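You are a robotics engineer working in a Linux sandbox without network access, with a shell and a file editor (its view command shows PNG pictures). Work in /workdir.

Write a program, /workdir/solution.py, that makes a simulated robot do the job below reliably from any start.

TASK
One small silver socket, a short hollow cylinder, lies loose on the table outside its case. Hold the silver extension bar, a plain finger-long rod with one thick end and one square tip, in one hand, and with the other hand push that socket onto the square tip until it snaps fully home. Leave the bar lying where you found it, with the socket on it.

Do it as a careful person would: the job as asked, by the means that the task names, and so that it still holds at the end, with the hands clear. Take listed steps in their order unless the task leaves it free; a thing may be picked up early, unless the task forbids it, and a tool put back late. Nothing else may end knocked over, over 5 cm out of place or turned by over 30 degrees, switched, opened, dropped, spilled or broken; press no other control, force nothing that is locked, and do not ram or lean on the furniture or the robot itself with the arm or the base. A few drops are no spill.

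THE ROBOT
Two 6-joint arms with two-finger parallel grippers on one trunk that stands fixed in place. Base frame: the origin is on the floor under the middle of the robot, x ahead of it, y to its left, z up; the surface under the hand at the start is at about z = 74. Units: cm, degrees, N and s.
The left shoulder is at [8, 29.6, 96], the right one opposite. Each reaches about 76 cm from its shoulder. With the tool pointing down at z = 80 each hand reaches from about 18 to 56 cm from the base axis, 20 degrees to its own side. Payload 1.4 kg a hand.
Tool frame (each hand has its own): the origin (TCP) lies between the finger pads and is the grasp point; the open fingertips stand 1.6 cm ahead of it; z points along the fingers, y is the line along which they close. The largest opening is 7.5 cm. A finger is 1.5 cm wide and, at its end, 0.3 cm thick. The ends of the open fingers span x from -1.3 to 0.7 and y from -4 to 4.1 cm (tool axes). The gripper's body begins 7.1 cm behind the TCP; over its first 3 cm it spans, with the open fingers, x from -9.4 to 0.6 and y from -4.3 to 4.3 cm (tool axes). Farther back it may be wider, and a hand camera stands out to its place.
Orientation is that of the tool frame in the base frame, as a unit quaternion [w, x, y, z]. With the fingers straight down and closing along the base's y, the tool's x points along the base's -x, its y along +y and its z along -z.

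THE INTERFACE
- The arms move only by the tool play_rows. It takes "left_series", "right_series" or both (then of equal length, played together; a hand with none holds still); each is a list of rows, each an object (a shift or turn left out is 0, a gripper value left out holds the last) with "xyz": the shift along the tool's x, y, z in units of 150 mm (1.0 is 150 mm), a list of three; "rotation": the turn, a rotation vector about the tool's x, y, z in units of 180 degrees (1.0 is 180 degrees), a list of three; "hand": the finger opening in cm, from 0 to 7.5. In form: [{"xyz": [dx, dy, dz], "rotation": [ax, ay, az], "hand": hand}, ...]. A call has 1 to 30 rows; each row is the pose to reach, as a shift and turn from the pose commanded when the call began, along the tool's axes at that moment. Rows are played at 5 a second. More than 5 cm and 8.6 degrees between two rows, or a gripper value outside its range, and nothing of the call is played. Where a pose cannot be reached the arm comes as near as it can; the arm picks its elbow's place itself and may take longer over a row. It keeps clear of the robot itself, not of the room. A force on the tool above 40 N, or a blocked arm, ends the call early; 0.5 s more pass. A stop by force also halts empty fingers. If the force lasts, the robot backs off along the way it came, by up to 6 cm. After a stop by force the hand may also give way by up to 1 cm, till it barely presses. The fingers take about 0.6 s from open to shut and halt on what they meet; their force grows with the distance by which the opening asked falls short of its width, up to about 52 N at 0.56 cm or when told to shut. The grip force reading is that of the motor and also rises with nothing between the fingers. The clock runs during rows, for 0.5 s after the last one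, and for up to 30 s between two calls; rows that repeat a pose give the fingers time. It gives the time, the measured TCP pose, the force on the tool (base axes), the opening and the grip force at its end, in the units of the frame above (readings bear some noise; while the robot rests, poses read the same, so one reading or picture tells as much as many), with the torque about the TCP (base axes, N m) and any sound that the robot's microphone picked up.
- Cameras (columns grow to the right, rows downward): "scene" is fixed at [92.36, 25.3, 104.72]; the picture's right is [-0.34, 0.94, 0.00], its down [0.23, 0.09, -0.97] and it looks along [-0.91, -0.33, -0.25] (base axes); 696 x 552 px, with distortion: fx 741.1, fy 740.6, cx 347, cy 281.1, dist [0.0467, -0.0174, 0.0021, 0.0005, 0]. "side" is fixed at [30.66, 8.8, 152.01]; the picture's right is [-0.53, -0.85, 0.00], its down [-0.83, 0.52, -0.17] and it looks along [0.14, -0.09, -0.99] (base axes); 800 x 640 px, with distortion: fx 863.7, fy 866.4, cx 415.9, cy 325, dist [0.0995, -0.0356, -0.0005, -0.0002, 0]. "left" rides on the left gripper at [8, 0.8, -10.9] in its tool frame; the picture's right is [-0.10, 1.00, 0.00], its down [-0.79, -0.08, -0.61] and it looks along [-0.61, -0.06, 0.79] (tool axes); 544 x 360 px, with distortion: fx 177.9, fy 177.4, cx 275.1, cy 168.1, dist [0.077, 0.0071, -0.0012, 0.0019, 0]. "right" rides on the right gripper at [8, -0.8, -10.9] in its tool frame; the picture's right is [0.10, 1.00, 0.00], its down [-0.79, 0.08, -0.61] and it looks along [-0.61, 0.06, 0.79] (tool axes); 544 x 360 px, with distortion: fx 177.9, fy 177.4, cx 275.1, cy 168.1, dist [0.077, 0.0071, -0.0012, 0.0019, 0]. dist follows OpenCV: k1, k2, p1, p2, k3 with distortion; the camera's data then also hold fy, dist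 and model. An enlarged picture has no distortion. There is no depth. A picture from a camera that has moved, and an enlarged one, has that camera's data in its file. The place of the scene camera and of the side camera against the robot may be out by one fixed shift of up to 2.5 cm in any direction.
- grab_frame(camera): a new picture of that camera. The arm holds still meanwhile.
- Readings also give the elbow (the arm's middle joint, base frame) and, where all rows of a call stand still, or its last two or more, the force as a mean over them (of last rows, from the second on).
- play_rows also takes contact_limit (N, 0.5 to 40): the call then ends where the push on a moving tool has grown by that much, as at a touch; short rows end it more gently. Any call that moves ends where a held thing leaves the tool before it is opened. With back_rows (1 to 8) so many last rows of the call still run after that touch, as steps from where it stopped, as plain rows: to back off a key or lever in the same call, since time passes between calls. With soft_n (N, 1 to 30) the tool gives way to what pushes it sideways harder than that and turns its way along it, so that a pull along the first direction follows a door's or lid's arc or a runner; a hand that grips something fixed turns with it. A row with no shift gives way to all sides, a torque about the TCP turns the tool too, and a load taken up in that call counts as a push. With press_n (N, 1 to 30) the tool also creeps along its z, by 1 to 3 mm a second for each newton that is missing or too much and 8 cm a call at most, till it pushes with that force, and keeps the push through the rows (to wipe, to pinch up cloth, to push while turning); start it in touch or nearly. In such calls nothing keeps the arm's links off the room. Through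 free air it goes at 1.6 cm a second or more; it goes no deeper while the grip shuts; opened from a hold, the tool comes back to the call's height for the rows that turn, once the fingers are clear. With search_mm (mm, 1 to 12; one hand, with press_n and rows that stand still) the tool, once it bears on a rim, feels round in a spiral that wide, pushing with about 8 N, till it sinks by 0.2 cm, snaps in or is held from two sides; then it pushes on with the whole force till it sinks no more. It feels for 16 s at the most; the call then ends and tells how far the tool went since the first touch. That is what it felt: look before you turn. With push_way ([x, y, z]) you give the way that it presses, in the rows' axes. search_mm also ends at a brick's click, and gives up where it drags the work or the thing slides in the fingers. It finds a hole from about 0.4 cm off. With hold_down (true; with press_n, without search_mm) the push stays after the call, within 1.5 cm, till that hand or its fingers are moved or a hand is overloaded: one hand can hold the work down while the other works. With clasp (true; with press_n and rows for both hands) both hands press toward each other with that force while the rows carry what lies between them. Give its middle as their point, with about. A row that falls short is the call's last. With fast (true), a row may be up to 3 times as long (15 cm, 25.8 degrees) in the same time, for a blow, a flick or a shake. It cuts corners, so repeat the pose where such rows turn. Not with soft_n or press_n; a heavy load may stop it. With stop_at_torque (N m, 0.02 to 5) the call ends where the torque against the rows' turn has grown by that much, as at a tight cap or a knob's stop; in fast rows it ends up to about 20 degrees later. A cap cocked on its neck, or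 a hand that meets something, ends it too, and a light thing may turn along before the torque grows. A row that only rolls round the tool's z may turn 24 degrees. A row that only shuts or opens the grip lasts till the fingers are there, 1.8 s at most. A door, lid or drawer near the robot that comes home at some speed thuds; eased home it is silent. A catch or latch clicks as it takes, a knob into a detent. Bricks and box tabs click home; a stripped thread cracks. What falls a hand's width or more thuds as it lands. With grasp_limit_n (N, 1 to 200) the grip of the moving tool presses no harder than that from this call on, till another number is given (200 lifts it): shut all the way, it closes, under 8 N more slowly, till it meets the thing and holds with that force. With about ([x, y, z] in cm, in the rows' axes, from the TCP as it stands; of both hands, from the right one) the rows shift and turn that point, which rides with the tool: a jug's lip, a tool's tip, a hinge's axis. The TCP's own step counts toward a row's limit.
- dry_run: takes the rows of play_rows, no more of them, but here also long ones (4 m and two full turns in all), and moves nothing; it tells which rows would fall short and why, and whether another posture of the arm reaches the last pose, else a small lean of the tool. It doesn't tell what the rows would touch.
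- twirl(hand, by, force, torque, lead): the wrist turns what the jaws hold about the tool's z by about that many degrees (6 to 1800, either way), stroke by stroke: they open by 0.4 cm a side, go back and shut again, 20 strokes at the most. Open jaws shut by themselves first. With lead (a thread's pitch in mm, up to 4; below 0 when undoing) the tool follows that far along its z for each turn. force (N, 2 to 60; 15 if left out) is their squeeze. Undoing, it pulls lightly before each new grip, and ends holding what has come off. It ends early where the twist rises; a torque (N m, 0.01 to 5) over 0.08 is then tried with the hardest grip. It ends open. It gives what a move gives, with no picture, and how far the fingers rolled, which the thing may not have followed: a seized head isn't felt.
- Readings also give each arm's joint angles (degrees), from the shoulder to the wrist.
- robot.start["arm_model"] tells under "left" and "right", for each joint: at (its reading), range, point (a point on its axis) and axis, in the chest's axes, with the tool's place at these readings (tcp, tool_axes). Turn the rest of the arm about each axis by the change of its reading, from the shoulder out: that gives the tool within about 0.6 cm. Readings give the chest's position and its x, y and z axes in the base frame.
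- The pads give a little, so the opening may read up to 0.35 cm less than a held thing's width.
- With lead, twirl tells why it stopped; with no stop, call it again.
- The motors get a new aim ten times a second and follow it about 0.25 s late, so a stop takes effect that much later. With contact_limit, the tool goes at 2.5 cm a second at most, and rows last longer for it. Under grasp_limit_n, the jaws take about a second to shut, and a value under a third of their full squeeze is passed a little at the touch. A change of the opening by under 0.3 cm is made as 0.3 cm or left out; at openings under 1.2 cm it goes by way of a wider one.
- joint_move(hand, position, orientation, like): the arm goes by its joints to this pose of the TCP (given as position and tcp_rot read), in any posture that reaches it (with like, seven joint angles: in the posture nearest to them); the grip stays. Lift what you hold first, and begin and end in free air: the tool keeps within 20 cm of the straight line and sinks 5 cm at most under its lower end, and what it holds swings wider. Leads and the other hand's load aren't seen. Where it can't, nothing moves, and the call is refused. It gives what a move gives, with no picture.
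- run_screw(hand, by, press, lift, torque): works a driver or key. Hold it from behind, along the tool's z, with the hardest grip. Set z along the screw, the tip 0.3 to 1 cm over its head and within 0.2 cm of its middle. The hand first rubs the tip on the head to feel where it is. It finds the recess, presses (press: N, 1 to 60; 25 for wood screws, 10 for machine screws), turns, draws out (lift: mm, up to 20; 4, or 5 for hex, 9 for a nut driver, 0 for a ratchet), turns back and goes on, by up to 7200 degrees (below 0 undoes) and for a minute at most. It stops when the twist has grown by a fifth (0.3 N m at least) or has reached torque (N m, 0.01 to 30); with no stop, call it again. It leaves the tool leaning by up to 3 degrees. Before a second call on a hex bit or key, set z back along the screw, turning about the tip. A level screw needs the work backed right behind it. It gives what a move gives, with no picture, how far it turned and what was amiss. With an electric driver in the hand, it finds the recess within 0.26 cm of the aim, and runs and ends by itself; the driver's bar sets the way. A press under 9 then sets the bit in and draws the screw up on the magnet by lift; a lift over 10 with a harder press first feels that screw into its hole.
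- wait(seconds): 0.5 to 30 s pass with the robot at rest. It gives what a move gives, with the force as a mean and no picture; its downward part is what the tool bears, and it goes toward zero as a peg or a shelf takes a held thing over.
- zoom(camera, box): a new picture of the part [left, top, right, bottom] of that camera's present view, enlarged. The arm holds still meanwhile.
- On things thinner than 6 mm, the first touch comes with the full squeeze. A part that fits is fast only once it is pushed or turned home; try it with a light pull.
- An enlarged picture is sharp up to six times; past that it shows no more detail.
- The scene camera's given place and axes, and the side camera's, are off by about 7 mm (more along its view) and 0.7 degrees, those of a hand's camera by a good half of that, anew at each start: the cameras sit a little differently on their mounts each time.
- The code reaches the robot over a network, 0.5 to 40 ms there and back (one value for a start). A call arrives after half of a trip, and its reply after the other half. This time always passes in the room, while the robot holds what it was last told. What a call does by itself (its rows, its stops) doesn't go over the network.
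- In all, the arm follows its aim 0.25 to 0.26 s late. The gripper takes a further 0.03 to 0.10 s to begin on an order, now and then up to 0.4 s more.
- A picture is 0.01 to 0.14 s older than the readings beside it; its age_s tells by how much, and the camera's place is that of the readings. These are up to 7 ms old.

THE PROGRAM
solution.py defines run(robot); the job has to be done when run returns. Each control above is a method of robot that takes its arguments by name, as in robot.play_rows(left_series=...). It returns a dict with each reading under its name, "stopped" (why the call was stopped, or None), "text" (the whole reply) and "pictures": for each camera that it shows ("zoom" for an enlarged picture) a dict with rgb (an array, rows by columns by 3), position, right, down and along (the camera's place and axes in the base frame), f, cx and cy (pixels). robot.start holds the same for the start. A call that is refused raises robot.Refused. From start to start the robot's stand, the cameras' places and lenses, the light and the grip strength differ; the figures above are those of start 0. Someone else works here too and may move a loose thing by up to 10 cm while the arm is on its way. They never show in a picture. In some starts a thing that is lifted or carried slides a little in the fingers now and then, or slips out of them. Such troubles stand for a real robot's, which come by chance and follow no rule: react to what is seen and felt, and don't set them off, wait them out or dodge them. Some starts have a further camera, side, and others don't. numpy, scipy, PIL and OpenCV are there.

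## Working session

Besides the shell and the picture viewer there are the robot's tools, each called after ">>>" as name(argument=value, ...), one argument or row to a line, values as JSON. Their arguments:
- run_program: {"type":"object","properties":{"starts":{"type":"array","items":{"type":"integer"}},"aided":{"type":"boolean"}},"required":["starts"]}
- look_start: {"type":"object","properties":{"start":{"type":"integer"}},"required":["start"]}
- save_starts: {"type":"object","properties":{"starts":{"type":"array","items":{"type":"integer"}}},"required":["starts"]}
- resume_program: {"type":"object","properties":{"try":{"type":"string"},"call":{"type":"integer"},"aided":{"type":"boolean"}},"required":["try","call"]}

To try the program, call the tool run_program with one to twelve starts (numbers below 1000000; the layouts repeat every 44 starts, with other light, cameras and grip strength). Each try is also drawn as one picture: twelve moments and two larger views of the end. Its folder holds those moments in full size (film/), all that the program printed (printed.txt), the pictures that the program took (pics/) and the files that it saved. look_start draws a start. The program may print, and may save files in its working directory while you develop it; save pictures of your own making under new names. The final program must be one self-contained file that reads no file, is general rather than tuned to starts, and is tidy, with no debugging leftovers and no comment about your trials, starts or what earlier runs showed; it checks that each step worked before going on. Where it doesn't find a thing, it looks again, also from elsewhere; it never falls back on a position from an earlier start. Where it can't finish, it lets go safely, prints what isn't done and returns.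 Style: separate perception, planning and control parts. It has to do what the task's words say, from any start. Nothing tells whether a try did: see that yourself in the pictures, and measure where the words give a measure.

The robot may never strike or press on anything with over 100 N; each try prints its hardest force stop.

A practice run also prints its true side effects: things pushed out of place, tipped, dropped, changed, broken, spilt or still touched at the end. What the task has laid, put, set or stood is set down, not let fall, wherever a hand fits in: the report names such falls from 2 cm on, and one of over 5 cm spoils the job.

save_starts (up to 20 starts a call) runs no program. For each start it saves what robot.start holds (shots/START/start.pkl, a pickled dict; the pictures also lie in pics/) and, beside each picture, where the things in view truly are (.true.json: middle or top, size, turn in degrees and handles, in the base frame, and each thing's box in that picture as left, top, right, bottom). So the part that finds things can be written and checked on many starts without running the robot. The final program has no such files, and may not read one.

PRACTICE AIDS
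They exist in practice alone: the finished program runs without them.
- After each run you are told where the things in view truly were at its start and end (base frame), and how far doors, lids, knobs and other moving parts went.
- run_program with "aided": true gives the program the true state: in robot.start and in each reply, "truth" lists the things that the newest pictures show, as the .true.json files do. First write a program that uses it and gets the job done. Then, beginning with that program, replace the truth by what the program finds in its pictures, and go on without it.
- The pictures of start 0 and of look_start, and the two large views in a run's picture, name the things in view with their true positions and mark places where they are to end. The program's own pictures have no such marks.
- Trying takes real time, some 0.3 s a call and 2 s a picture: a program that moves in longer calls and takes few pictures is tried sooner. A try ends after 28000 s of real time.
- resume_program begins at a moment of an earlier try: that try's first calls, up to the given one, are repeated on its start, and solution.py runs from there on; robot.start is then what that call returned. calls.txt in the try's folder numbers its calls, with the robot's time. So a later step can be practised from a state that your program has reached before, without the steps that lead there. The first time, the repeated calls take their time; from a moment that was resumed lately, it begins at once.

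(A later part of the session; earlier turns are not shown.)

```bash
cd /workdir; cat src/a_*.py src/b_*.py src/c_*.py
```

```text
"""Push a loose socket onto the square tip of an extension bar, with two arms.

One hand takes the bar by its thick end, the other the socket by its hex end, so that each hand
camera looks along its own part at the other one.  The cameras line the parts up just above the
table, the arms press them together, and the bar is laid back where it was found.

Units are cm, radians and N.  Poses are 4x4 matrices.  A part's frame has its origin in the
part's rear face and its z along the axis, toward the end that mates.
"""
from collections import namedtuple

import cv2
import numpy as np
from scipy.linalg import block_diag
from scipy.spatial.transform import Rotation

HANDS = ("left", "right")
OTHER = {"left": "right", "right": "left"}
SIDE = {"left": 1.0, "right": -1.0}
TABLE_Z = 74.0
DEGREE = np.pi / 180
RANDOM = np.random.default_rng(0)


class Setback(Exception):
    """A step did not work; the job goes on from whatever state things are in."""


# ======================================================================================
# Geometry
# ======================================================================================

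def unit(vector):
    vector = np.asarray(vector, float)
    return vector / np.linalg.norm(vector, axis=-1, keepdims=True)


def least_squares(matrix, wanted):
    return np.linalg.lstsq(matrix, wanted, rcond=None)[0]


def rotation(vector):
    return Rotation.from_rotvec(vector).as_matrix()


def nearest_rotation(axes):
    """The rotation whose columns are nearest to these three axes."""
    left, _, right = np.linalg.svd(np.transpose(axes))
    return left @ right


def turn_between(start, end):
    """Rotation vector, in the outer frame, that takes one orientation to another."""
    return Rotation.from_matrix(end[..., :3, :3] @ np.swapaxes(start[..., :3, :3], -1, -2)).as_rotvec()


def frame(axes=np.eye(3), origin=(0.0, 0.0, 0.0)):
    pose = np.zeros(np.broadcast_shapes(np.shape(axes)[:-2], np.shape(origin)[:-1]) + (4, 4))
    pose[..., :3, :3], pose[..., :3, 3], pose[..., 3, 3] = axes, origin, 1.0
    return pose


def inverse(pose):
    return frame(pose[:3, :3].T, -pose[:3, :3].T @ pose[:3, 3])


def transform(pose, points):
    return np.asarray(points, float) @ pose[:3, :3].T + pose[:3, 3]


def shifted(pose, shift):
    return frame(pose[..., :3, :3], pose[..., :3, 3] + shift)


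def raised(pose, height):
    return shifted(pose, [0.0, 0.0, height])


def screw(angle=0.0, distance=0.0):
    """A turn about z and a shift along it."""
    return frame(rotation(np.multiply.outer(angle, [0.0, 0.0, 1.0])), [0.0, 0.0, distance])


def on_axis(pose, distance):
    return pose[..., :3, 3] + distance * pose[..., :3, 2]


def heading_of(pose):
    return np.arctan2(pose[1, 2], pose[0, 2])


def level_frame(origin, heading):
    """A frame with its z level along the heading and its x straight down."""
    return frame(screw(heading)[..., :3, :3] @ [[0, 0, 1], [0, 1, 0], [-1, 0, 0]], origin)


def nudged(pose, pivot, steps):
    """Poses shifted and turned by steps (n x 6) about the point `pivot` of their own z axis."""
    axes = rotation(steps[..., 3:]) @ pose[..., :3, :3]
    return frame(axes, on_axis(pose, pivot) + steps[..., :3] - pivot * axes[..., 2])


def steps_from(reference, pivot, poses):
    """The reverse of nudged."""
    return np.concatenate([on_axis(poses, pivot) - on_axis(reference, pivot), turn_between(reference, poses)], -1)


def apart(pose, other, lever):
    """How far two poses differ, with a turn counted by what it does at a lever."""
    return np.linalg.norm(pose[:3, 3] - other[:3, 3]) + lever * np.linalg.norm(turn_between(pose, other))


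def spread(pose, across, along, tilt, roll, depth=0.0):
    """Covariance of a part's pose (tilt and roll in degrees; depth along the line from the origin)."""
    axial, ray = np.outer(pose[:3, 2], pose[:3, 2]), unit(pose[:3, 3])
    radial = np.eye(3) - axial
    return block_diag(across ** 2 * radial + along ** 2 * axial + depth ** 2 * np.outer(ray, ray),
                      (tilt ** 2 * radial + roll ** 2 * axial) * DEGREE ** 2)


FACING = frame(np.diag([1.0, -1.0, -1.0]))


# ======================================================================================
# Perception: the shapes that are looked for
# ======================================================================================

Edges = namedtuple("Edges", "points tangents weights")


def circle_edge(radius, z, weight, count=32):
    angle = np.arange(count) * 2 * np.pi / count
    cos, sin = np.cos(angle), np.sin(angle)
    return Edges(np.c_[radius * cos, radius * sin, np.full(count, z)], np.c_[-sin, cos, 0 * cos],
                 np.full(count, weight))


def line_edge(start, end, weight, count):
    start, end = np.array(start, float), np.array(end, float)
    share = (np.arange(count)[:, None] + 0.5) / count
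    return Edges(start + share * (end - start), np.tile(unit(end - start), (count, 1)), np.full(count, weight))


def corners(half_width, z, sides):
    angle = (np.arange(sides) + 0.5) * 2 * np.pi / sides
    radius = np.broadcast_to(half_width, 2) / np.cos(np.pi / sides)
    return np.c_[radius[0] * np.cos(angle), radius[1] * np.sin(angle), np.full(sides, z)]


def polygon_edges(half_width, z, sides, weight):
    points = corners(half_width, z, sides)
    return [line_edge(points[i - 1], points[i], weight, 24 // sides) for i in range(sides)]


def joined(edges):
    return Edges(*(np.concatenate(column) for column in zip(*edges)))


class Part:
    """A turned part: its profile (z, radius), its sharp edges and perhaps a square tip."""

    RAY_STEPS = np.r_[0.06, 0.1, np.arange(0.2, 3, 0.12), np.arange(3, 20, 0.3)][:, None]

    def __init__(self, name, profile, edges, period, tip=None):
        self.name, self.profile, self.tip = name, np.array(profile, float), tip
        self.period = period  # roll within which either end shows all its looks
        self.radius = self.profile[0, 1]
        self.length = tip[2] if tip else self.profile[-1, 0]
        if tip:
            half, start, end = tip
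            edges = edges + polygon_edges(half, end, 4, 1.3) + polygon_edges(half, start, 4, 0.6)
            edges += [line_edge(a, b, 1.0, 5) for a, b in zip(corners(half, start, 4), corners(half, end, 4))]
        self.sharp = joined(edges)

    def rolls(self):
        """Rolls to try where the roll is not known."""
        return np.arange(0, self.period - 1e-6, 15 * DEGREE)

    def contains(self, points, margin=-0.025):
        z, radius = points[..., 2], np.hypot(points[..., 0], points[..., 1])
        inside = (z > -margin) & (z < self.profile[-1, 0] + margin) & (radius < np.interp(z, *self.profile.T) + margin)
        if self.tip:
            half, start, end = self.tip
            inside |= (z > start) & (z < end + margin) & (np.abs(points[..., :2]).max(-1) < half + margin)
        return inside

    def silhouette(self, eye):
        bearing, distance = np.arctan2(eye[1], eye[0]), np.hypot(eye[0], eye[1])
        for (z0, r0), (z1, r1) in zip(self.profile[:-1], self.profile[1:]):
            grazing = (r0 + (r1 - r0) / (z1 - z0) * (eye[2] - z0)) / distance
            if abs(grazing) < 1 and z1 - z0 > 0.12:
                for angle in bearing + np.arccos(grazing) * np.array([1, -1]):
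                    cos, sin = np.cos(angle), np.sin(angle)
                    yield line_edge([r0 * cos, r0 * sin, z0], [r1 * cos, r1 * sin, z1], 0.6,
                                    max(1, int((z1 - z0) / 0.2)))

    def edges(self, eye, hides=None):
        """The edges that show from the eye; `hides` tells which points lie inside other things."""
        points, tangents, weights = joined([self.sharp, *self.silhouette(eye)])
        rays = unit(eye - points)
        way = points[:, None] + rays[:, None] * self.RAY_STEPS
        free = ~(self.contains(way) | (hides(way) if hides else False)).any(1)
        points, tangents, weights, rays = points[free], tangents[free], weights[free], rays[free]
        apart = np.linalg.norm(rays[:, None] - rays, axis=2) * np.linalg.norm(eye)
        runs = unit(np.cross(tangents, rays) + 1e-9)
        crowding = (np.exp(-(apart / 0.11) ** 2) * (runs @ runs.T) ** 8).sum(1)
        return Edges(points, tangents, 1.3 * weights / np.maximum(crowding, 1.0))

    def streaks(self, eye):
        """Lines along the side that faces the eye: reflections on polished metal run that way."""
        z, angle = np.meshgrid(np.linspace(0.3, self.profile[-1, 0] - 0.3, 8), np.linspace(-0.6, 0.6, 5))
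        z, angle = z.ravel(), angle.ravel() + np.arctan2(eye[1], eye[0])
        radius = np.interp(z, *self.profile.T)
        return Edges(np.c_[radius * np.cos(angle), radius * np.sin(angle), z], np.tile([0, 0, 1.0], (40, 1)), np.ones(40))


class Fingers:
    """The two fingers in the tool frame."""

    def __init__(self, opening):
        self.half = opening / 2

    def contains(self, points, margin=0.04):
        x, y, back = points[..., 0], np.abs(points[..., 1]) - self.half, 1.6 - points[..., 2]
        thickness = 0.3 + 0.195 * back + 0.25 * np.maximum(back - 2.8, 0)
        return ((back > -margin) & (x < 0.57 + margin) & (x > -0.52 - 0.91 * back - margin)
                & (y > -margin) & (y < thickness + margin))

    def edges(self, eye, hides=None):
        lines = [([0.57, 0.36, 1.3], [0.57, 0.83, -1.1], 14), ([-0.7, 0, 1.4], [-2.25, 0, -0.3], 12),
                 ([0.3, 0, 1.6], [-0.45, 0, 1.6], 4), ([0.52, 0.08, 1.55], [0.52, 0.22, 1.55], 3)]
        outward = np.array([0, self.half, 0])
        return joined([line_edge((start + outward) * [1, side, 1], (end + outward) * [1, side, 1], 1.0, count)
                       for start, end, count in lines for side in (1, -1)])


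BAR_PROFILE = [(0, 0.83), (1.77, 0.83), (2.15, 0.605), (6.38, 0.605), (6.47, 0.485)]
BAR_EDGES = [circle_edge(0.81, 0, 1.0), circle_edge(0.83, 1.29, 0.7), *polygon_edges((0.475, 0.52), 0, 4, 1.3)]
BAR = Part("bar", BAR_PROFILE, BAR_EDGES, np.pi, tip=(0.47, 6.47, 7.5))
SOCKET = Part("socket", [(0, 0.805), (1.33, 0.805), (1.43, 0.815), (2.5, 0.815)],
              [circle_edge(0.775, 0, 1.0), circle_edge(0.76, 1.38, 0.7), circle_edge(0.79, 2.5, 1.0),
               *polygon_edges(0.54, 0, 6, 1.3), *polygon_edges((0.468, 0.515), 2.5, 4, 1.3)], np.pi / 2)
HEX_ROLLS = np.arange(3) * np.pi / 3  # the hex end leaves these open for the square end
SEATED_GAP = -1.0  # from the end of the tip to the socket's face, when the socket is home
FITTED_BAR = Part("bar with its socket", BAR_PROFILE + [(6.5, 0.815), (9.0, 0.805)],
                  BAR_EDGES + [circle_edge(0.79, 6.5, 1.0), circle_edge(0.8, 7.62, 0.7), circle_edge(0.775, 9.0, 1.0)],
                  np.pi)


# ======================================================================================
# Perception: fitting a shape to the edges in a picture
# ======================================================================================

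Fit = namedtuple("Fit", "pose score information")
NO_FIT = Fit(np.eye(4), 0.0, np.zeros((6, 6)))


class Picture:
    """An undistorted picture, as a field of edge directions that does not depend on the light."""

    def __init__(self, data):
        self.rgb, self.focal, self.centre = data["rgb"], data["f"], np.array([data["cx"], data["cy"]])
        image = 16 * np.sqrt(cv2.GaussianBlur(self.rgb.astype(np.float32), (0, 0), 1.0) + 10)
        dx, dy = cv2.Sobel(image, -1, 1, 0, scale=1 / 8), cv2.Sobel(image, -1, 0, 1, scale=1 / 8)
        cos, sin = (dx * dx - dy * dy).mean(2), (2 * dx * dy).mean(2)
        energy = np.hypot(cos, sin) + 1e-9
        cos, sin, slope = cos / energy, sin / energy, np.sqrt(energy)
        noise = max(0.8, 3 * np.percentile(slope, 30))
        weight = slope / (noise + 0.6 * slope + 0.9 * cv2.GaussianBlur(slope, (0, 0), 3))
        field = weight[..., None] * np.dstack([cos, sin, cos * cos - sin * sin, 2 * cos * sin])
        self.fields = {0: field.astype(np.float32)}

    def field(self, blur):
        if blur not in self.fields:
            self.fields[blur] = cv2.GaussianBlur(self.fields[0], (0, 0), blur) * np.float32(np.hypot(1, blur / 2))
        return self.fields[blur]

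    def pixels(self, points):
        return points[..., :2] / points[..., 2:] * self.focal + self.centre

    def project(self, edges, poses):
        """Edge points in the camera frame, their pixels and their normals in the picture."""
        axes = np.swapaxes(poses[:, :3, :3], 1, 2)
        points, tangents = edges.points @ axes + poses[:, None, :3, 3], edges.tangents @ axes
        run = unit(tangents[..., :2] - points[..., :2] / points[..., 2:] * tangents[..., 2:] + 1e-12)
        return points, self.pixels(points), run[..., ::-1] * [-1, 1]

    def strength(self, pixels, normals, blur):
        """How clearly an edge with this normal runs through each pixel."""
        cos, sin = normals[..., 0] ** 2 - normals[..., 1] ** 2, 2 * normals[..., 0] * normals[..., 1]
        places = pixels.reshape(-1, *pixels.shape[-2:]).astype(np.float32)
        found = cv2.remap(self.field(blur), places, None, cv2.INTER_LINEAR).reshape(pixels.shape[:-1] + (4,))
        return (0.6 * (found[..., 0] * cos + found[..., 1] * sin)
                + 0.4 * (found[..., 2] * (cos * cos - sin * sin) + found[..., 3] * 2 * cos * sin))

    def scores(self, edges, poses, blur=0):
        _, pixels, normals = self.project(edges, poses)
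        return self.strength(pixels, normals, blur) @ edges.weights / max(edges.weights.sum(), 25.0)


class Search:
    """Finds a shape near an expected pose (camera frame), within a covariance about the pivot."""

    CHAINS = 24

    def __init__(self, picture, shape, expected, covariance, pivot=0.0, hides=None):
        self.picture, self.shape, self.expected, self.pivot = picture, shape, expected, pivot
        self.covariance, self.prior = covariance, np.linalg.inv(covariance + 1e-10 * np.eye(6))
        self.hides = hides  # for points in the camera frame

    def edges(self, pose):
        hides = self.hides and (lambda points: self.hides(transform(pose, points), pose))
        return self.shape.edges(inverse(pose)[:3, 3], hides)

    def merit(self, edges, poses, blur):
        steps = steps_from(self.expected, self.pivot, poses)
        return self.picture.scores(edges, poses, blur) - 0.004 * ((steps @ self.prior) * steps).sum(1)

    def best(self, edges, poses, blur, count):
        return poses[np.argsort(-self.merit(edges, poses, blur))[:count]]

    def climb(self, edges, poses, widths):
        """Gauss-Newton steps that pull each edge point onto the picture's edge within a width."""
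        offsets = np.linspace(-2, 2, 9)[:, None]
        for width in widths:
            points, pixels, normals = self.picture.project(edges, poses)
            across = pixels[:, None] + width * offsets[..., None] * normals[:, None]
            pull = self.picture.strength(across, normals[:, None], 0 if width < 2.5 else 1.5 if width < 5 else 4)
            pull = np.maximum(pull, 0) ** 3 * np.exp(-offsets ** 2 / 2)
            total = pull.sum(1) + 1e-9
            miss = width * (pull * offsets).sum(1) / total
            depth = points[..., 2:]
            slope = np.concatenate([normals, -(normals * points[..., :2]).sum(-1, keepdims=True) / depth], -1)
            slope *= self.picture.focal / depth
            jacobian = np.concatenate([slope, np.cross(points - on_axis(poses, self.pivot)[:, None], slope)], -1)
            trust = edges.weights * total / (total + 0.15) / (2 * width) ** 2
            weighted = np.swapaxes(jacobian * trust[..., None], 1, 2)
            information = weighted @ jacobian
            away = steps_from(self.expected, self.pivot, poses)
            steps = np.linalg.solve(information + self.prior, 1.5 * weighted @ miss[..., None] - self.prior @ away[..., None])
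            poses = nudged(poses, self.pivot, steps[..., 0])
        return poses, information

    def scan(self):
        """Rough poses: a grid across the line of sight, then random depths and tilts."""
        edges, place = self.edges(self.expected), on_axis(self.expected, self.pivot)
        if len(edges.points) < 8 or place[2] < 3.0:
            return []
        ray = unit(place)
        sideways = unit(np.cross([0, 1, 0], ray))
        plane = np.array([sideways, np.cross(ray, sideways)])
        pitch = 4 * place[2] / self.picture.focal
        reach = 2.5 * np.sqrt(np.diag(plane @ self.covariance[:3, :3] @ plane.T))
        nx, ny = np.minimum(reach / pitch, 40).astype(int) + 1
        grid = np.mgrid[-nx:nx + 1, -ny:ny + 1].reshape(2, -1).T * pitch @ plane
        poses = self.best(edges, shifted(self.expected, grid), 4, 12)
        steps = RANDOM.multivariate_normal(np.zeros(6), self.covariance, 600)
        jitter = RANDOM.normal(0, min(pitch / 2, reach.min() / 2.5), (600, 2)) @ plane
        steps[:, :3] = np.outer(steps[:, :3] @ ray, ray) + jitter
        steps[:12] = 0
        poses = self.best(edges, nudged(poses[np.arange(600) % len(poses)], self.pivot, steps), 4, self.CHAINS)
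        return self.best(edges, self.climb(edges, poses, (6, 6, 4, 4, 3, 3, 2, 2))[0], 1.5, 2)

    def polish(self, pose):
        edges = self.edges(pose)
        if len(edges.points) < 8:
            return NO_FIT._replace(pose=pose)
        scatter = np.linalg.inv(self.climb(edges, pose[None], (2,))[1][0] / 40 + self.prior)
        steps = RANDOM.multivariate_normal(np.zeros(6), (scatter + scatter.T) / 2, self.CHAINS)
        steps[0] = 0
        poses, information = self.climb(edges, nudged(pose, self.pivot, steps), (2.4, 2.4, 2, 2, 1.5, 1.5, 1.2, 1.2, 1.2))
        merits = self.merit(edges, poses, 0)
        best = merits.argmax()
        return Fit(poses[best], float(merits[best]), information[best])


def fit_shape(picture, shape, expected, covariance, pivot=0.0, hides=None, rolls=(0.0,)):
    """The best fit over the given rolls, and the roll that it started from."""
    rough = []
    for roll in rolls:
        search = Search(picture, shape, expected @ screw(roll), covariance, pivot, hides)
        rough += [(search.merit(search.edges(pose), pose[None], 1.5)[0], roll, search, pose) for pose in search.scan()]
    fits = [(search.polish(pose), roll) for _, roll, search, pose in sorted(rough, key=lambda r: -r[0])[:4]]
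    return max(fits, key=lambda f: f[0].score, default=(NO_FIT._replace(pose=expected), 0.0))


def streakiness(picture, part, poses):
    """A bonus for each of some nearby poses, as far as the picture's streaks run along the part."""
    return 0.4 * picture.scores(part.streaks(inverse(poses[len(poses) // 2])[:3, 3]), poses)
```

```bash
cd /workdir; cat src/d_*.py src/e_*.py src/f_*.py
```

```text
# ======================================================================================
# Perception: the hand cameras
# ======================================================================================

SEEN, CLEARLY_SEEN = 0.33, 0.45  # scores from which a fit counts as the thing itself


class Camera:
    """A hand's camera.  Poses that go in and out are in that hand's tool frame."""

    SHARPEST = 6.0

    def __init__(self, robot, hand, tool):
        data = robot.start["pictures"][hand]
        self.robot, self.hand, self.calibration_score = robot, hand, SEEN
        axes = nearest_rotation([data["right"], data["down"], data["along"]])
        self.mount = self.given_mount = inverse(tool) @ frame(axes, data["position"])
        self.size = np.array(data["rgb"].shape[1::-1], float)
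        self.matrix = np.array([[data["f"], 0, data["cx"]], [0, data.get("fy", data["f"]), data["cy"]], [0, 0, 1]])
        self.distortion = np.array(data.get("dist", np.zeros(5)), float)

    def framing(self, points, margin):
        """The middle and the magnification of a picture that shows these points."""
        points = transform(inverse(self.mount), points)
        pixels = cv2.projectPoints(points, np.zeros(3), np.zeros(3), self.matrix, self.distortion)[0][:, 0]
        border = margin * self.matrix[0, 0] / np.maximum(points[:, 2:], 1.0)
        low, high = (pixels - border).min(0), (pixels + border).max(0)
        return (low + high) / 2, np.clip((self.size / (high - low)).min(), 1.0, self.SHARPEST)

    def zoom(self, middle, magnification):
        half = self.size / 2 / magnification
        middle = np.clip(middle, half, self.size - half)
        reply = self.robot.zoom(camera=self.hand, box=np.r_[middle - half, middle + half].tolist())
        return Picture(reply["pictures"]["zoom"])

    def look_at(self, part, pose, margin):
        return self.zoom(*self.framing(transform(pose, [[0, 0, 0], [0, 0, part.length]]), margin))

    def calibrate(self, opening):
        """Corrects the camera's place on the hand from where it sees the open fingers; the clearest view counts."""
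        picture = self.zoom(*self.framing([[0, opening / 2, 1.6], [0, -opening / 2, 1.6], [0, 0, -1.5]], 2.2))
        expected = inverse(self.given_mount)
        fit, _ = fit_shape(picture, Fingers(opening), expected, spread(expected, 0.5, 0.5, 0.1, 0.1))
        if fit.score > self.calibration_score:
            self.mount, self.calibration_score = inverse(fit.pose), fit.score

    def locate(self, picture, part, poses, opening, doubt, rolls=(0.0,)):
        """The best fit of a part near one of some poses; doubt gives the arguments of spread."""
        fingers = Fingers(opening)
        fits = [fit_shape(picture, part, expected, spread(expected, *doubt), part.length / 2,
                          lambda points, _: fingers.contains(transform(self.mount, points)), rolls)[0]
                for expected in inverse(self.mount) @ poses]
        fit = max(fits, key=lambda fit: fit.score + streakiness(picture, part, fit.pose[None])[0])
        return fit._replace(pose=self.mount @ fit.pose)
# ======================================================================================
# Perception: a part somewhere on the table
# ======================================================================================

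def lying_at(part, middle, heading):
    """The pose of a part that lies on the table with its middle over this point."""
    return level_frame([middle[0], middle[1], TABLE_Z + part.radius], heading) @ screw(0.0, -part.length / 2)


def reversed_pose(part, pose):
    """The pose of the part in the same place, end for end."""
    return pose @ screw(0.0, part.length) @ FACING


def levelled(part, pose):
    """The pose turned about the part's middle till the part lies level."""
    return level_frame(on_axis(pose, part.length / 2), heading_of(pose)) @ screw(0.0, -part.length / 2)


def glinting_spots(picture, eye, part, count=3):
    """Points of the table with a patch of sharp contrasts of the part's size, and plain table around it."""
    image = np.log(cv2.GaussianBlur(picture.rgb.astype(np.float32).mean(2), (0, 0), 1.0) + 15)
    slope = np.hypot(cv2.Sobel(image, -1, 1, 0), cv2.Sobel(image, -1, 0, 1)) / 8
    busy = cv2.GaussianBlur(np.clip((slope - 4 * np.median(slope)) / 0.03, 0, 1), (0, 0), 1.5)
    x, y = np.mgrid[18:74:0.25, -45:45:0.25]
    table = np.dstack([x, y, np.full_like(x, TABLE_Z + part.radius)])
    points = transform(inverse(eye), table)
    points[..., 2] = np.maximum(points[..., 2], 0.1)
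    busy = cv2.remap(busy, picture.pixels(points).astype(np.float32), None, cv2.INTER_LINEAR, borderValue=0.2)
    u, v = np.mgrid[-7:7.1:0.25, -7:7.1:0.25]
    scores = np.zeros_like(busy)
    for heading in np.arange(0, np.pi, np.pi / 16):
        along, across = u * np.cos(heading) + v * np.sin(heading), v * np.cos(heading) - u * np.sin(heading)
        distance = np.hypot(np.maximum(np.abs(along) - part.length / 2 + 0.7, 0), across)
        inside, ring = distance < 0.7, np.abs(distance - 2.3) < 0.5
        scores = np.maximum(scores, cv2.filter2D(busy, -1, inside / inside.sum() - 1.3 * ring / ring.sum()))
    spots = []
    while len(spots) < count and scores.max() > 0.35:
        spots.append(table[np.unravel_index(scores.argmax(), scores.shape)])
        scores[np.linalg.norm(table - spots[-1], axis=2) < part.length / 2 + 1.5] = 0
    return spots


def rough_poses(picture, eye, part, middle, count=4):
    """The likeliest poses of a part that lies near a point of the table, over all headings."""
    shifts = np.c_[np.mgrid[-1.35:1.4:0.15, -1.35:1.4:0.15].reshape(2, -1).T, np.zeros(19 * 19)]
    trials = []
    for heading in np.arange(0, 2 * np.pi, min(0.2, 0.7 / part.length)):
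        pose = lying_at(part, middle, heading)
        edges, poses = part.edges(transform(inverse(pose), eye[:3, 3])), inverse(eye) @ shifted(pose, shifts)
        scores = picture.scores(edges, poses, 4) + streakiness(picture, part, poses)
        trials.append((scores.max(), eye @ poses[scores.argmax()]))
    best = []
    for _, pose in sorted(trials, key=lambda trial: -trial[0]):
        if all(pose[:3, 2] @ other[:3, 2] < np.cos(20 * DEGREE) for other in best):
            best.append(pose)
    return best[:count]
# ======================================================================================
# Perception: the two held parts against each other
# ======================================================================================

class Thing:
    """What is known of the bar or the socket."""

    def __init__(self, part, hand):
        self.part, self.hand = part, hand
        self.held = None  # its pose in the tool frame, while it is in the hand
        self.hold = None  # which of the planned holds that is, unless it has slid far from it
        self.place = None  # where it was last known to be


class Pair:
    """Kalman filter over each part's pose in its hand and the skew between the two arms' readings."""

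    SKEW = slice(12, 18)

    def __init__(self, rig, cameras, bar, socket):
        self.rig, self.cameras, self.things = rig, cameras, (bar, socket)
        self.skew = np.eye(4)
        self.covariance = block_diag(*[spread(thing.held, 0.15, 0.25, 2.0, 6.0) for thing in self.things],
                                     np.zeros((6, 6)))
        self.loosen_skew(1.5, 3.0)

    def readings(self):
        return [self.rig.tool(thing.hand) for thing in self.things]

    def changed(self, readings, change):
        held = [nudged(thing.held, 0.0, change[6 * i:6 * i + 6]) for i, thing in enumerate(self.things)]
        face = frame(origin=on_axis(self.skew @ readings[1] @ self.things[1].held, SOCKET.length))
        return held, nudged(face, 0.0, change[self.SKEW]) @ inverse(face) @ self.skew

    def poses(self, readings, change=np.zeros(18)):
        """Both tools and both parts, in the frame that the bar's arm reads."""
        held, skew = self.changed(readings, change)
        tools = [readings[0], skew @ readings[1]]
        return tools, [tool @ pose for tool, pose in zip(tools, held)]

    def face(self):
        """The socket's face as seen from the end of the tip, and the quarter turn nearest to its roll."""
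        _, (bar, socket) = self.poses(self.readings())
        face = inverse(bar @ screw(0.0, BAR.length)) @ socket @ screw(0.0, SOCKET.length) @ FACING
        return face, np.round(np.arctan2(face[1, 0], face[0, 0]) / (np.pi / 2)) * np.pi / 2

    def misfit(self):
        """Shift (two sideways, then the gap) and turn of the socket against the tip, in the bar's axes."""
        face, quarter = self.face()
        return steps_from(screw(quarter), 0.0, face)

    def socket_tool(self, gap):
        """The pose to be read from the socket's arm when the socket is in line, at this gap."""
        bar, socket = self.things
        face = self.rig.tool(bar.hand) @ bar.held @ screw(self.face()[1], BAR.length + gap)
        return inverse(self.skew) @ face @ FACING @ screw(0.0, -SOCKET.length) @ inverse(socket.held)

    def sliding(self, index):
        """The covariance of a part's sliding between the flat pads."""
        block, covariance = slice(6 * index, 6 * index + 6), np.zeros((18, 18))
        covariance[block, block] = np.diag(np.square([0.4, 0.0, 0.4, 0.0, 6 * DEGREE, 0.0]))
        covariance[block, block] += spread(self.things[index].held, 0.03, 0.03, 0.5, 8.0)
        return covariance

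    def loosen_skew(self, shift, turn):
        self.covariance[self.SKEW, self.SKEW] += np.diag([shift ** 2] * 3 + [(turn * DEGREE) ** 2] * 3)

    def pictures(self, readings):
        """For each camera, a picture of each part: a single one where that is sharp enough."""
        tools, parts = self.poses(readings)
        pictures = {}
        for viewer, thing in enumerate(self.things):
            camera, far = self.cameras[thing.hand], self.things[1 - viewer].part.length
            own = transform(inverse(tools[viewer]) @ parts[viewer], [[0, 0, 0], [0, 0, thing.part.length]])
            other = transform(inverse(tools[viewer]) @ parts[1 - viewer], [[0, 0, far], [0, 0, max(0.0, far - 4)]])
            margin = 1.15 + 2 * np.sqrt(self.covariance[self.SKEW, self.SKEW].diagonal()[:3].max())
            middle, magnification = camera.framing(np.vstack([own, other]), 1.15)
            if magnification > 3.5 and margin < 2.0:
                pictures[viewer, 0] = pictures[viewer, 1] = camera.zoom(middle, magnification)
            else:
                pictures[viewer, viewer] = camera.zoom(*camera.framing(own, 1.3))
                pictures[viewer, 1 - viewer] = camera.zoom(*camera.framing(other, margin))
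        return pictures

    def blockers(self, readings, viewer, index):
        """Tells which points of a camera's frame lie in the fingers or in the other part."""
        tools, parts = self.poses(readings)
        eye = tools[viewer] @ self.cameras[self.things[viewer].hand].mount
        fingers = [Fingers(self.rig.opening(thing.hand)) for thing in self.things]

        def hides(points, pose):
            moved = parts[index] @ inverse(pose)
            frames = [eye, eye] if viewer == index else [moved if i == index else eye for i in (0, 1)]
            hidden = self.things[1 - index].part.contains(transform(inverse(parts[1 - index]) @ eye, points))
            for i in (0, 1):
                margin = 0.15 if i == viewer != index else 0.04  # or their outline would pass for the far part's
                hidden |= fingers[i].contains(transform(inverse(tools[i]) @ frames[i], points), margin)
            return hidden
        return hides

    def sight(self, picture, readings, viewer, index, rolls=(0.0,)):
        """Fits one part in one camera's picture, takes the result into the filter and gives its score."""
        thing, mount = self.things[index], self.cameras[self.things[viewer].hand].mount
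        pivot, hides = (0.0 if viewer == index else thing.part.length), self.blockers(readings, viewer, index)

        def predicted(change):
            tools, parts = self.poses(readings, change)
            return inverse(tools[viewer] @ mount) @ parts[index]

        expected = predicted(np.zeros(18))
        jacobian = steps_from(expected, pivot, np.array([predicted(step) for step in 1e-4 * np.eye(18)])).T / 1e-4
        noise = spread(expected, 0.01, 0.01, 0.2, 0.5, 0.05)
        prior = jacobian @ self.covariance @ jacobian.T + noise
        fit, roll = fit_shape(picture, thing.part, expected, prior, pivot, hides, rolls)
        if viewer == index:
            loose = prior + jacobian @ self.sliding(index) @ jacobian.T
            slid, _ = fit_shape(picture, thing.part, expected, loose, pivot, hides)
            if slid.score > fit.score + 0.1:
                self.covariance = self.covariance + self.sliding(index)
                fit, prior = slid, loose
        if fit.score > SEEN:
            thing.held = thing.held @ screw(roll)
            certainty = np.linalg.inv(prior)
            error = np.linalg.inv(fit.information + 1e-6 * certainty) + noise
            gain = self.covariance @ jacobian.T @ certainty
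            held, self.skew = self.changed(readings, gain @ steps_from(expected @ screw(roll), pivot, fit.pose))
            self.things[0].held, self.things[1].held = held
            covariance = self.covariance - gain @ (prior - np.linalg.inv(np.linalg.inv(error) + certainty)) @ gain.T
            self.covariance = (covariance + covariance.T) / 2
        return fit.score

    def state(self):
        return self.things[0].held, self.things[1].held, self.skew, self.covariance.copy()

    def restore(self, state):
        self.things[0].held, self.things[1].held, self.skew, covariance = state
        self.covariance = covariance.copy()

    def look(self, square_rolls=(0.0,)):
        """Updates all from both cameras; either one is tried as the first to find the other hand's part."""
        rolls = (square_rolls, (0.0,))
        for _ in range(3):
            readings = self.readings()
            self.covariance += (self.sliding(0) + self.sliding(1)) / 300
            pictures = self.pictures(readings)
            own = [self.sight(pictures[i, i], readings, i, i) for i in (0, 1)]
            before, trials = self.state(), []
            for viewers in ((0, 1), (1, 0)):
                across = {i: self.sight(pictures[i, 1 - i], readings, i, 1 - i, rolls[i]) for i in viewers}
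                if min(own) > SEEN and across[0] > (SEEN if across[1] > SEEN else CLEARLY_SEEN):
                    trials.append((across[0] + across[1], self.state()))
                self.restore(before)
            if trials:
                self.restore(max(trials, key=lambda trial: trial[0])[1])
                return
            self.loosen_skew(0.5, 1.5)
        raise Setback("the two parts are not seen together")
```

```bash
cd /workdir; cat src/g_*.py src/h_*.py
```

```text
# ======================================================================================
# Planning
# ======================================================================================

CARRY_HEIGHT = 4.0  # low, so that a part that slips does not fall far

# How far the hand leans back along the part, whether the mating end points at the hand's camera, and how
# far the hand cants about the part's axis.  The working hold is for the pressing; the others, best first,
# reach a part that points another way or lies far out.
Hold = namedtuple("Hold", "lean backward cant")
HOLDS = [Hold(lean * DEGREE, backward, cant * DEGREE)
         for cant in (0, 12, -12, 22, -22) for backward in (False, True) for lean in (32, 0)]
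WORKING_HOLD = HOLDS[0]


class Arm:
    """The joints of one arm.  Angles and poses may come in batches."""

    STIFFNESS = np.array([8e3, 8e3, 8e3, 1e3, 1e3, 1e3])  # of the joints' servos, in N cm per radian
    STRAIGHTEST_ELBOW = 26 * DEGREE

    def __init__(self, start, hand):
        model = start["arm_model"][hand]
        chest = frame(nearest_rotation(start["chest axes"]), start["chest position"])
        self.used = np.flatnonzero(np.any(model["axis"], axis=1))
        self.zero = np.radians(model["at"])[self.used]
        self.low, self.high = (np.radians(model["range"])[self.used] + [2 * DEGREE, -2 * DEGREE]).T
        self.low[2] = max(self.low[2], self.STRAIGHTEST_ELBOW)
        self.points = transform(chest, model["point"])[self.used]
        self.axes = unit(np.array(model["axis"])[self.used]) @ chest[:3, :3].T
        self.tool = chest @ frame(nearest_rotation(model["tool_axes"]), model["tcp"])

    def chain(self, angles, point=(0.0, 0.0, 0.0)):
        """The tool's pose, the Jacobian of a point of the tool, and the places of the joints."""
        link, places, axes = frame(origin=np.zeros(np.shape(angles)[:-1] + (3,))), [], []
        for pivot, axis, angle in zip(self.points, self.axes, np.moveaxis(angles - self.zero, -1, 0)):
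            turn = rotation(np.multiply.outer(angle, axis))
            link = link @ frame(turn, pivot - turn @ pivot)
            places.append(link[..., :3, :3] @ pivot + link[..., :3, 3])
            axes.append(link[..., :3, :3] @ axis)
        tool, places, axes = link @ self.tool, np.stack(places, -2), np.stack(axes, -2)
        levers = (tool[..., :3, :3] @ np.asarray(point) + tool[..., :3, 3])[..., None, :] - places
        return tool, np.swapaxes(np.concatenate([np.cross(axes, levers), axes], -1), -1, -2), places

    def pose(self, angles):
        return self.chain(angles)[0]

    def solve(self, goals, rounds=20):
        """Joint angles for tool poses, and their distance from the joints' limits (below 0: out of reach)."""
        toward = goals[..., :2, 3] - self.points[0, :2]
        angles = np.zeros(goals.shape[:-2] + (6,)) + np.radians([0, 30, 100, 20, 90, 0])
        angles[..., 0] = self.axes[0, 2] * np.arctan2(toward[..., 1], toward[..., 0])
        weights = np.array([1, 1, 1, 20, 20, 20.0])[:, None]
        for _ in range(rounds):
            tool, jacobian, _ = self.chain(angles)
            error, jacobian = steps_from(tool, 0.0, goals)[..., None] * weights, jacobian * weights
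            transposed = np.swapaxes(jacobian, -1, -2)
            step = np.linalg.solve(transposed @ jacobian + np.eye(6), transposed @ error)[..., 0]
            step /= np.maximum(1.0, 2 * np.abs(step).max(-1, keepdims=True))
            angles = np.clip(angles + step, self.low, self.high)
        margin = np.minimum(angles - self.low, self.high - angles).min(-1) / DEGREE
        return angles, margin - 5 * np.linalg.norm(error, axis=(-1, -2))


def hold_pose(part, hold=WORKING_HOLD):
    """How a part is to lie in the fingers: held by its rear end, with the fingertips just off the table."""
    axes = rotation([0.0, hold.lean - np.pi / 2, 0.0])
    overlap = part.radius - 0.12 - 0.8 * abs(hold.cant)
    over_fingertip = frame(axes, [0.55, 0.0, 1.57] - overlap * axes[:, 0])
    return over_fingertip @ (FACING @ screw(0.0, -1.55) if hold.backward else screw(0.0, -0.55))


def upright(pose):
    """The pose rolled about its own axis till its x points down."""
    return pose @ screw(np.arctan2(-pose[..., 2, 1], -pose[..., 2, 0]))


def roll_in_hand(held):
    return np.arctan2(-held[2, 1], held[2, 0])


def unrolled(held):
    return held @ screw(-roll_in_hand(held))


def grasp_pose(part, lying, hold=WORKING_HOLD):
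    return upright(lying) @ screw(hold.cant) @ inverse(hold_pose(part, hold))


def release_pose(thing, lying):
    """The tool pose at which a held part lies so on the table."""
    return upright(lying) @ screw(thing.hold.cant if thing.hold else 0.0) @ inverse(unrolled(thing.held))


def reaching_hold(arm, part, lying, wanted):
    """The wanted hold if the arm reaches it, or else the best one that it reaches, if any."""
    holds = [wanted] + HOLDS
    grasps = np.array([grasp_pose(part, lying, hold) for hold in holds])
    margins = np.minimum(arm.solve(grasps)[1] - 4.0, arm.solve(raised(grasps, 7.0))[1])
    return next((hold for hold, margin in zip(holds, margins) if margin > 0.0), None)


def handy_place(arm, thing, wanted):
    """A pose on the free table near the robot, where a part can be laid and taken anew with the wanted hold."""
    places = np.array([lying_at(thing.part, [38.0, 8.0 * SIDE[thing.hand]], heading)
                       for heading in np.arange(24) * np.pi / 12])
    margins = [arm.solve(tools)[1] for tools in (release_pose(thing, places), grasp_pose(thing.part, places, wanted))]
    return places[np.minimum(*margins).argmax()]


def waiting_pose(hand, height):
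    """A tool pose to the hand's own side, clear of the other arm's work."""
    return grasp_pose(BAR, level_frame([34.0, 26.0 * SIDE[hand], TABLE_Z + 0.8 + height], -SIDE[hand] * 60 * DEGREE))


def lookouts(arm, place):
    """Tool poses from which a hand's camera sees a part's last place, then the table ahead, near, aside and far."""
    views = [(36, 0, 0, 20), (30, 0, 0, 10), (33, 0, 35, 20), (33, 0, -35, 20), (40, 0, 0, 25)]
    if place is not None:
        way = place[:2, 3] - arm.points[0, :2]
        lean = np.interp(np.linalg.norm(way), [35, 55], [18, 30])
        views.insert(0, (*(place[:2, 3] - (0.7 * lean - 5) * unit(way)), np.arctan2(way[1], way[0]) / DEGREE, lean))
    for x, y, heading, lean in views:
        yield frame(Rotation.from_euler("ZY", [heading, 180 - lean], degrees=True).as_matrix(), [x, y, TABLE_Z + 24.5])


def resampled(wanted, known, angles):
    return np.transpose([np.interp(wanted, known, joint) for joint in angles.T])


def route(arm, start, goal, pace):
    """Poses at most `pace` cm apart on a straight line, along which a level part stays level.

    Where the arm cannot follow the line, it goes by its joints to where it can again, or stops.
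    """
    level = grasp_pose(BAR, level_frame([0.0, 0.0, 0.0], 0.0))[:3, :3]
    ends = np.array([start, goal])
    line = np.linspace(*np.c_[ends[:, :3, 3], Rotation.from_matrix(ends[:, :3, :3] @ level.T).as_euler("ZYX")], 40)
    angles, margins = arm.solve(frame(Rotation.from_euler("ZYX", line[:, 3:]).as_matrix() @ level, line[:, :3]))
    reached = np.union1d(0, np.flatnonzero(margins > -0.5))
    angles = resampled(np.arange(len(line)), reached, angles[reached])
    poses = arm.pose(angles)
    shifts, turns = np.linalg.norm(steps_from(poses[:-1], 0.0, poses[1:]).reshape(-1, 2, 3), axis=2).T
    progress = np.r_[0.0, np.cumsum(np.maximum(shifts / pace, turns / (6 * DEGREE)) + 1e-6)]
    share = np.linspace(0.0, 1.0, int(1.3 * progress[-1]) + 2)[1:]
    share -= 0.3 * np.sin(2 * np.pi * share) / (2 * np.pi)
    return arm.pose(resampled(share * progress[-1], progress, angles))


class Meeting:
    """Where and how the hands bring the parts together.

    The hands are twisted against each other about the parts' axis by 45 to 90 degrees: that lines
    the squares up, keeps the grippers' bodies apart and gives the cameras two different views.
    """

    ASIDE = 9.0  # from there each camera sees the other part in full
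    BULK = np.array([[8.0, 0.0, -10.9, 1.0], [0.6, 5.0, -7.0, 1.0], [0.6, -5.0, -7.0, 1.0]]).T

    def __init__(self, arms, bar, socket):
        self.bar, self.socket, self.twist = bar, socket, self.twist_for(bar, socket)
        mean = np.array([36.0, 0.0, 0.0, 0.0])
        deviation = np.array([3.0, 8.0, 20 * DEGREE, 12 * DEGREE])
        for _ in range(4):
            choices = mean + deviation * RANDOM.normal(size=(150, 4))
            self.axis = self.axes_for(choices)
            best = choices[np.argsort(-self.comfort(arms) + 0.7 * np.abs(choices[:, 1]))[:15]]
            mean, deviation = best.mean(0), 1.2 * best.std(0)
        self.axis = self.axes_for(best[0])

    @staticmethod
    def twist_for(bar, socket):
        twist = (roll_in_hand(bar.held) + roll_in_hand(socket.held)) % (np.pi / 2)
        return twist if twist > np.pi / 4 else twist - np.pi / 2

    def axes_for(self, choices):
        x, y, heading, roll = np.moveaxis(choices, -1, 0)
        origin = np.stack([x, y, np.full_like(x, TABLE_Z + 0.8 + CARRY_HEIGHT)], -1)
        return level_frame(origin, heading - SIDE[self.bar.hand] * np.pi / 2) @ screw(roll)

    def comfort(self, arms):
        """The least distance from a joint limit, less a penalty for coming near the table."""
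        worst = np.inf
        for gap, aside in ((5.0, self.ASIDE), (SEATED_GAP, 0.0)):
            for hand, tools in self.tools(gap, aside).items():
                angles, margin = arms[hand].solve(tools, 12)
                wrist = arms[hand].chain(angles)[2][:, 3:, 2].min(1)
                lowest = np.minimum(wrist - 4.0, (tools @ self.BULK)[:, 2].min(1) - 2.0)
                worst = np.minimum(worst, margin - 5 * np.maximum(0.0, TABLE_Z + 3.0 - lowest))
        return worst

    def tools(self, gap, aside=0.0):
        """Both tool poses for a gap; the socket's hand may stand aside, toward the side that it leans to."""
        beside = shifted(self.axis, -np.sign(self.twist) * aside * self.axis[..., :3, 1])
        bar = self.axis @ screw(-self.twist / 2, -BAR.length - gap / 2)
        socket = beside @ screw(self.twist / 2, SOCKET.length + gap / 2) @ FACING
        return {self.bar.hand: bar @ inverse(unrolled(self.bar.held)),
                self.socket.hand: socket @ inverse(unrolled(self.socket.held))}


def touch(rows, push=0.0, side=(0.0, 0.0), gap=0.0, offset=0.0, tilt=0.0, roll=0.0):
    """A leg of Pressing: its rows, then the tip's force on the socket and the misfit to aim for at its end."""
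    return rows, np.r_[side, push, offset, offset, gap, np.radians([-tilt, tilt, roll])]


class Pressing:
    """Rows that make the soft arms press the parts together.

    A joint's torque grows with the angle by which it trails its command, so each joint is
    commanded ahead by just the angle that gives the wanted force at the contact.
    """

    def __init__(self, rig, pair):
        bar, socket = pair.things
        axes = (rig.tool(bar.hand) @ bar.held)[:3, :3]
        self.arms, self.rest, self.gains = rig.arms, {}, {}
        self.last, self.trim = np.zeros(9), np.r_[0.0, 0.0, 0.0, -pair.misfit()]
        for thing, sign in ((bar, 1.0), (socket, -1.0)):
            self.rest[thing.hand] = rig.angles(thing.hand)
            jacobian = rig.arms[thing.hand].chain(self.rest[thing.hand], on_axis(thing.held, thing.part.length))[1]
            self.gains[thing.hand] = sign * np.vstack([axes.T @ jacobian[:3] / Arm.STIFFNESS,
                                                       -np.linalg.solve(jacobian, block_diag(axes, axes)).T / 2])

    def paths(self, *legs):
        states = [self.last]
        for rows, end in legs:
            states += list(np.linspace(states[-1], end + self.trim, rows + 1)[1:])
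        self.last = states[-1]
        return {hand: self.arms[hand].pose(rest + np.array(states[1:]) @ self.gains[hand])
                for hand, rest in self.rest.items()}
# ======================================================================================
# Control: the arms
# ======================================================================================

class Rig:
    """Both arms: what they were told, what they read, and the moves that the job is made of."""

    FRICTION = np.radians([0.2, 0.8, 0.3, 0.4, 0.4, 0.4])  # by which a joint stops short of its command
    FINEST = np.radians([0.025, 0.025, 0.03, 0.05, 0.06, 0.12])  # joint errors that are left alone

    def __init__(self, robot):
        self.robot, self.reading, self.snapped = robot, robot.start, False
        self.arms = {hand: Arm(robot.start, hand) for hand in HANDS}
        self.commanded = {hand: self.reported(hand) for hand in HANDS}
        self.lag = {hand: np.outer([-1, 1], self.FRICTION) for hand in HANDS}

    def reported(self, hand):
        w, x, y, z = self.reading[hand + "_tcp_rot"]
        return frame(Rotation.from_quat([x, y, z, w]).as_matrix(), self.reading[hand + "_position"])

    def angles(self, hand):
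        """The joint angles, with their rounding reduced by means of the pose reading."""
        angles = np.radians(self.reading[hand + "_joint angles"])[self.arms[hand].used]
        tool, jacobian, _ = self.arms[hand].chain(angles)
        weights = 1 / np.repeat([0.012, 0.0008, 0.0006, 0.0006], 3)
        error = np.r_[steps_from(tool, 0.0, self.reported(hand)), np.zeros(6)]
        return angles + least_squares(np.vstack([jacobian, np.eye(6)]) * weights[:, None], error * weights)

    def tool(self, hand):
        return self.arms[hand].pose(self.angles(hand))

    def opening(self, hand):
        return self.reading[hand + "_width"]

    def rows(self, hand, poses, opening):
        steps = steps_from(np.eye(4), 0.0, inverse(self.commanded[hand]) @ poses)
        grip = {} if opening is None else {"hand": float(opening)}
        return [{"xyz": (step[:3] / 15).tolist(), "rotation": (step[3:] / np.pi).tolist(), **grip} for step in steps]

    def call(self, control, **arguments):
        try:
            self.reading = control(**arguments)
        except self.robot.Refused as refusal:
            raise Setback(f"a move was refused: {refusal}") from refusal
        self.snapped |= "snap" in self.reading["text"]
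        if self.reading["stopped"]:
            self.commanded = {hand: self.reported(hand) for hand in HANDS}
            raise Setback(self.reading["stopped"].split(";")[0])

    def anchor(self):
        """Commands the arms to stay where they are, so that their command is known again."""
        self.commanded = {hand: self.reported(hand) for hand in HANDS}
        reading = self.reading
        for hand in HANDS:
            self.call(self.robot.joint_move, hand=hand, position=reading[hand + "_position"],
                      orientation=reading[hand + "_tcp_rot"], like=reading[hand + "_joint angles"])

    def play(self, paths, opening=None):
        """Plays the hands' paths together; a shorter one waits at its end."""
        count = max(len(path) for path in paths.values())
        for first in range(0, count, 30):
            numbers = np.arange(first, min(first + 30, count))
            pieces = {hand: np.asarray(path)[np.minimum(numbers, len(path) - 1)] for hand, path in paths.items()}
            self.call(self.robot.play_rows,
                      **{hand + "_series": self.rows(hand, piece, opening) for hand, piece in pieces.items()})
            if "out of reach" in self.reading["text"]:
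                self.anchor()
                raise Setback("an arm fell short of its path")
            self.commanded.update({hand: piece[-1] for hand, piece in pieces.items()})

    def move(self, goals, opening=None, pace=2.5):
        paths = {hand: route(self.arms[hand], self.commanded[hand], goal, pace) for hand, goal in goals.items()}
        self.play({hand: [*path, path[-1]] for hand, path in paths.items()}, opening)

    def grip(self, hand, opening, rows=4):
        self.play({hand: [self.commanded[hand]] * rows}, opening)

    def correction(self, hand, goal, point):
        """The error of a point of the tool, and joint steps against it that spare the stiffest joint."""
        tool, jacobian, _ = self.arms[hand].chain(self.angles(hand), point)
        error = np.r_[transform(goal, point) - transform(tool, point), turn_between(tool, goal)]
        weights = np.repeat([1.0, 2.0, 0.05, 0.05], 3)
        system, wanted = np.vstack([jacobian, np.eye(6)]) * weights[:, None], np.r_[error, np.zeros(6)] * weights
        steps = least_squares(system, wanted)
        if abs(steps[1]) < 0.6 * DEGREE:
            steps = np.insert(least_squares(np.delete(system, 1, 1), wanted), 1, 0.0)
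        return error, steps

    def settle(self, hand, goal, tolerance, point=(0.0, 0.0, 0.0), tries=7):
        """Brings a point of the tool to its goal against the joints' friction, which it learns."""
        lag = self.lag[hand]
        for _ in range(tries):
            error, steps = self.correction(hand, goal, point)
            if np.linalg.norm(error[:3]) < tolerance and np.linalg.norm(error[3:]) < 1.5 * DEGREE:
                return
            before, moving, ways = self.angles(hand), np.abs(steps) > self.FINEST, (steps > 0).astype(int)
            command = before + np.where(moving, steps + lag[ways, np.arange(6)], lag.mean(0))
            self.move({hand: self.arms[hand].pose(command)}, pace=1.5)
            after = self.angles(hand)
            for joint in np.flatnonzero(moving):
                way = np.sign(steps[joint])
                if (after[joint] - before[joint]) * way > 0.06 * DEGREE:
                    lag[ways[joint], joint] += (command[joint] - after[joint] - lag[ways[joint], joint]) / 2
                else:
                    lag[ways[joint], joint] += way * 0.075 * DEGREE
            np.clip(lag, -3 * self.FRICTION, 3 * self.FRICTION, out=lag)

    def reach(self, hand, goal, tolerance, opening=None, point=(0.0, 0.0, 0.0)):
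        self.move({hand: goal}, opening)
        self.settle(hand, goal, tolerance, point)

    def lower(self, hand, expected):
        """Lowers the hand by about this much, and on till the table stops it."""
        self.move({hand: raised(self.commanded[hand], -expected)}, pace=0.4)
        for _ in range(6):
            height = self.tool(hand)[2, 3]
            self.move({hand: raised(self.commanded[hand], -0.5)}, pace=0.3)
            if self.tool(hand)[2, 3] > height - 0.2:
                return
```

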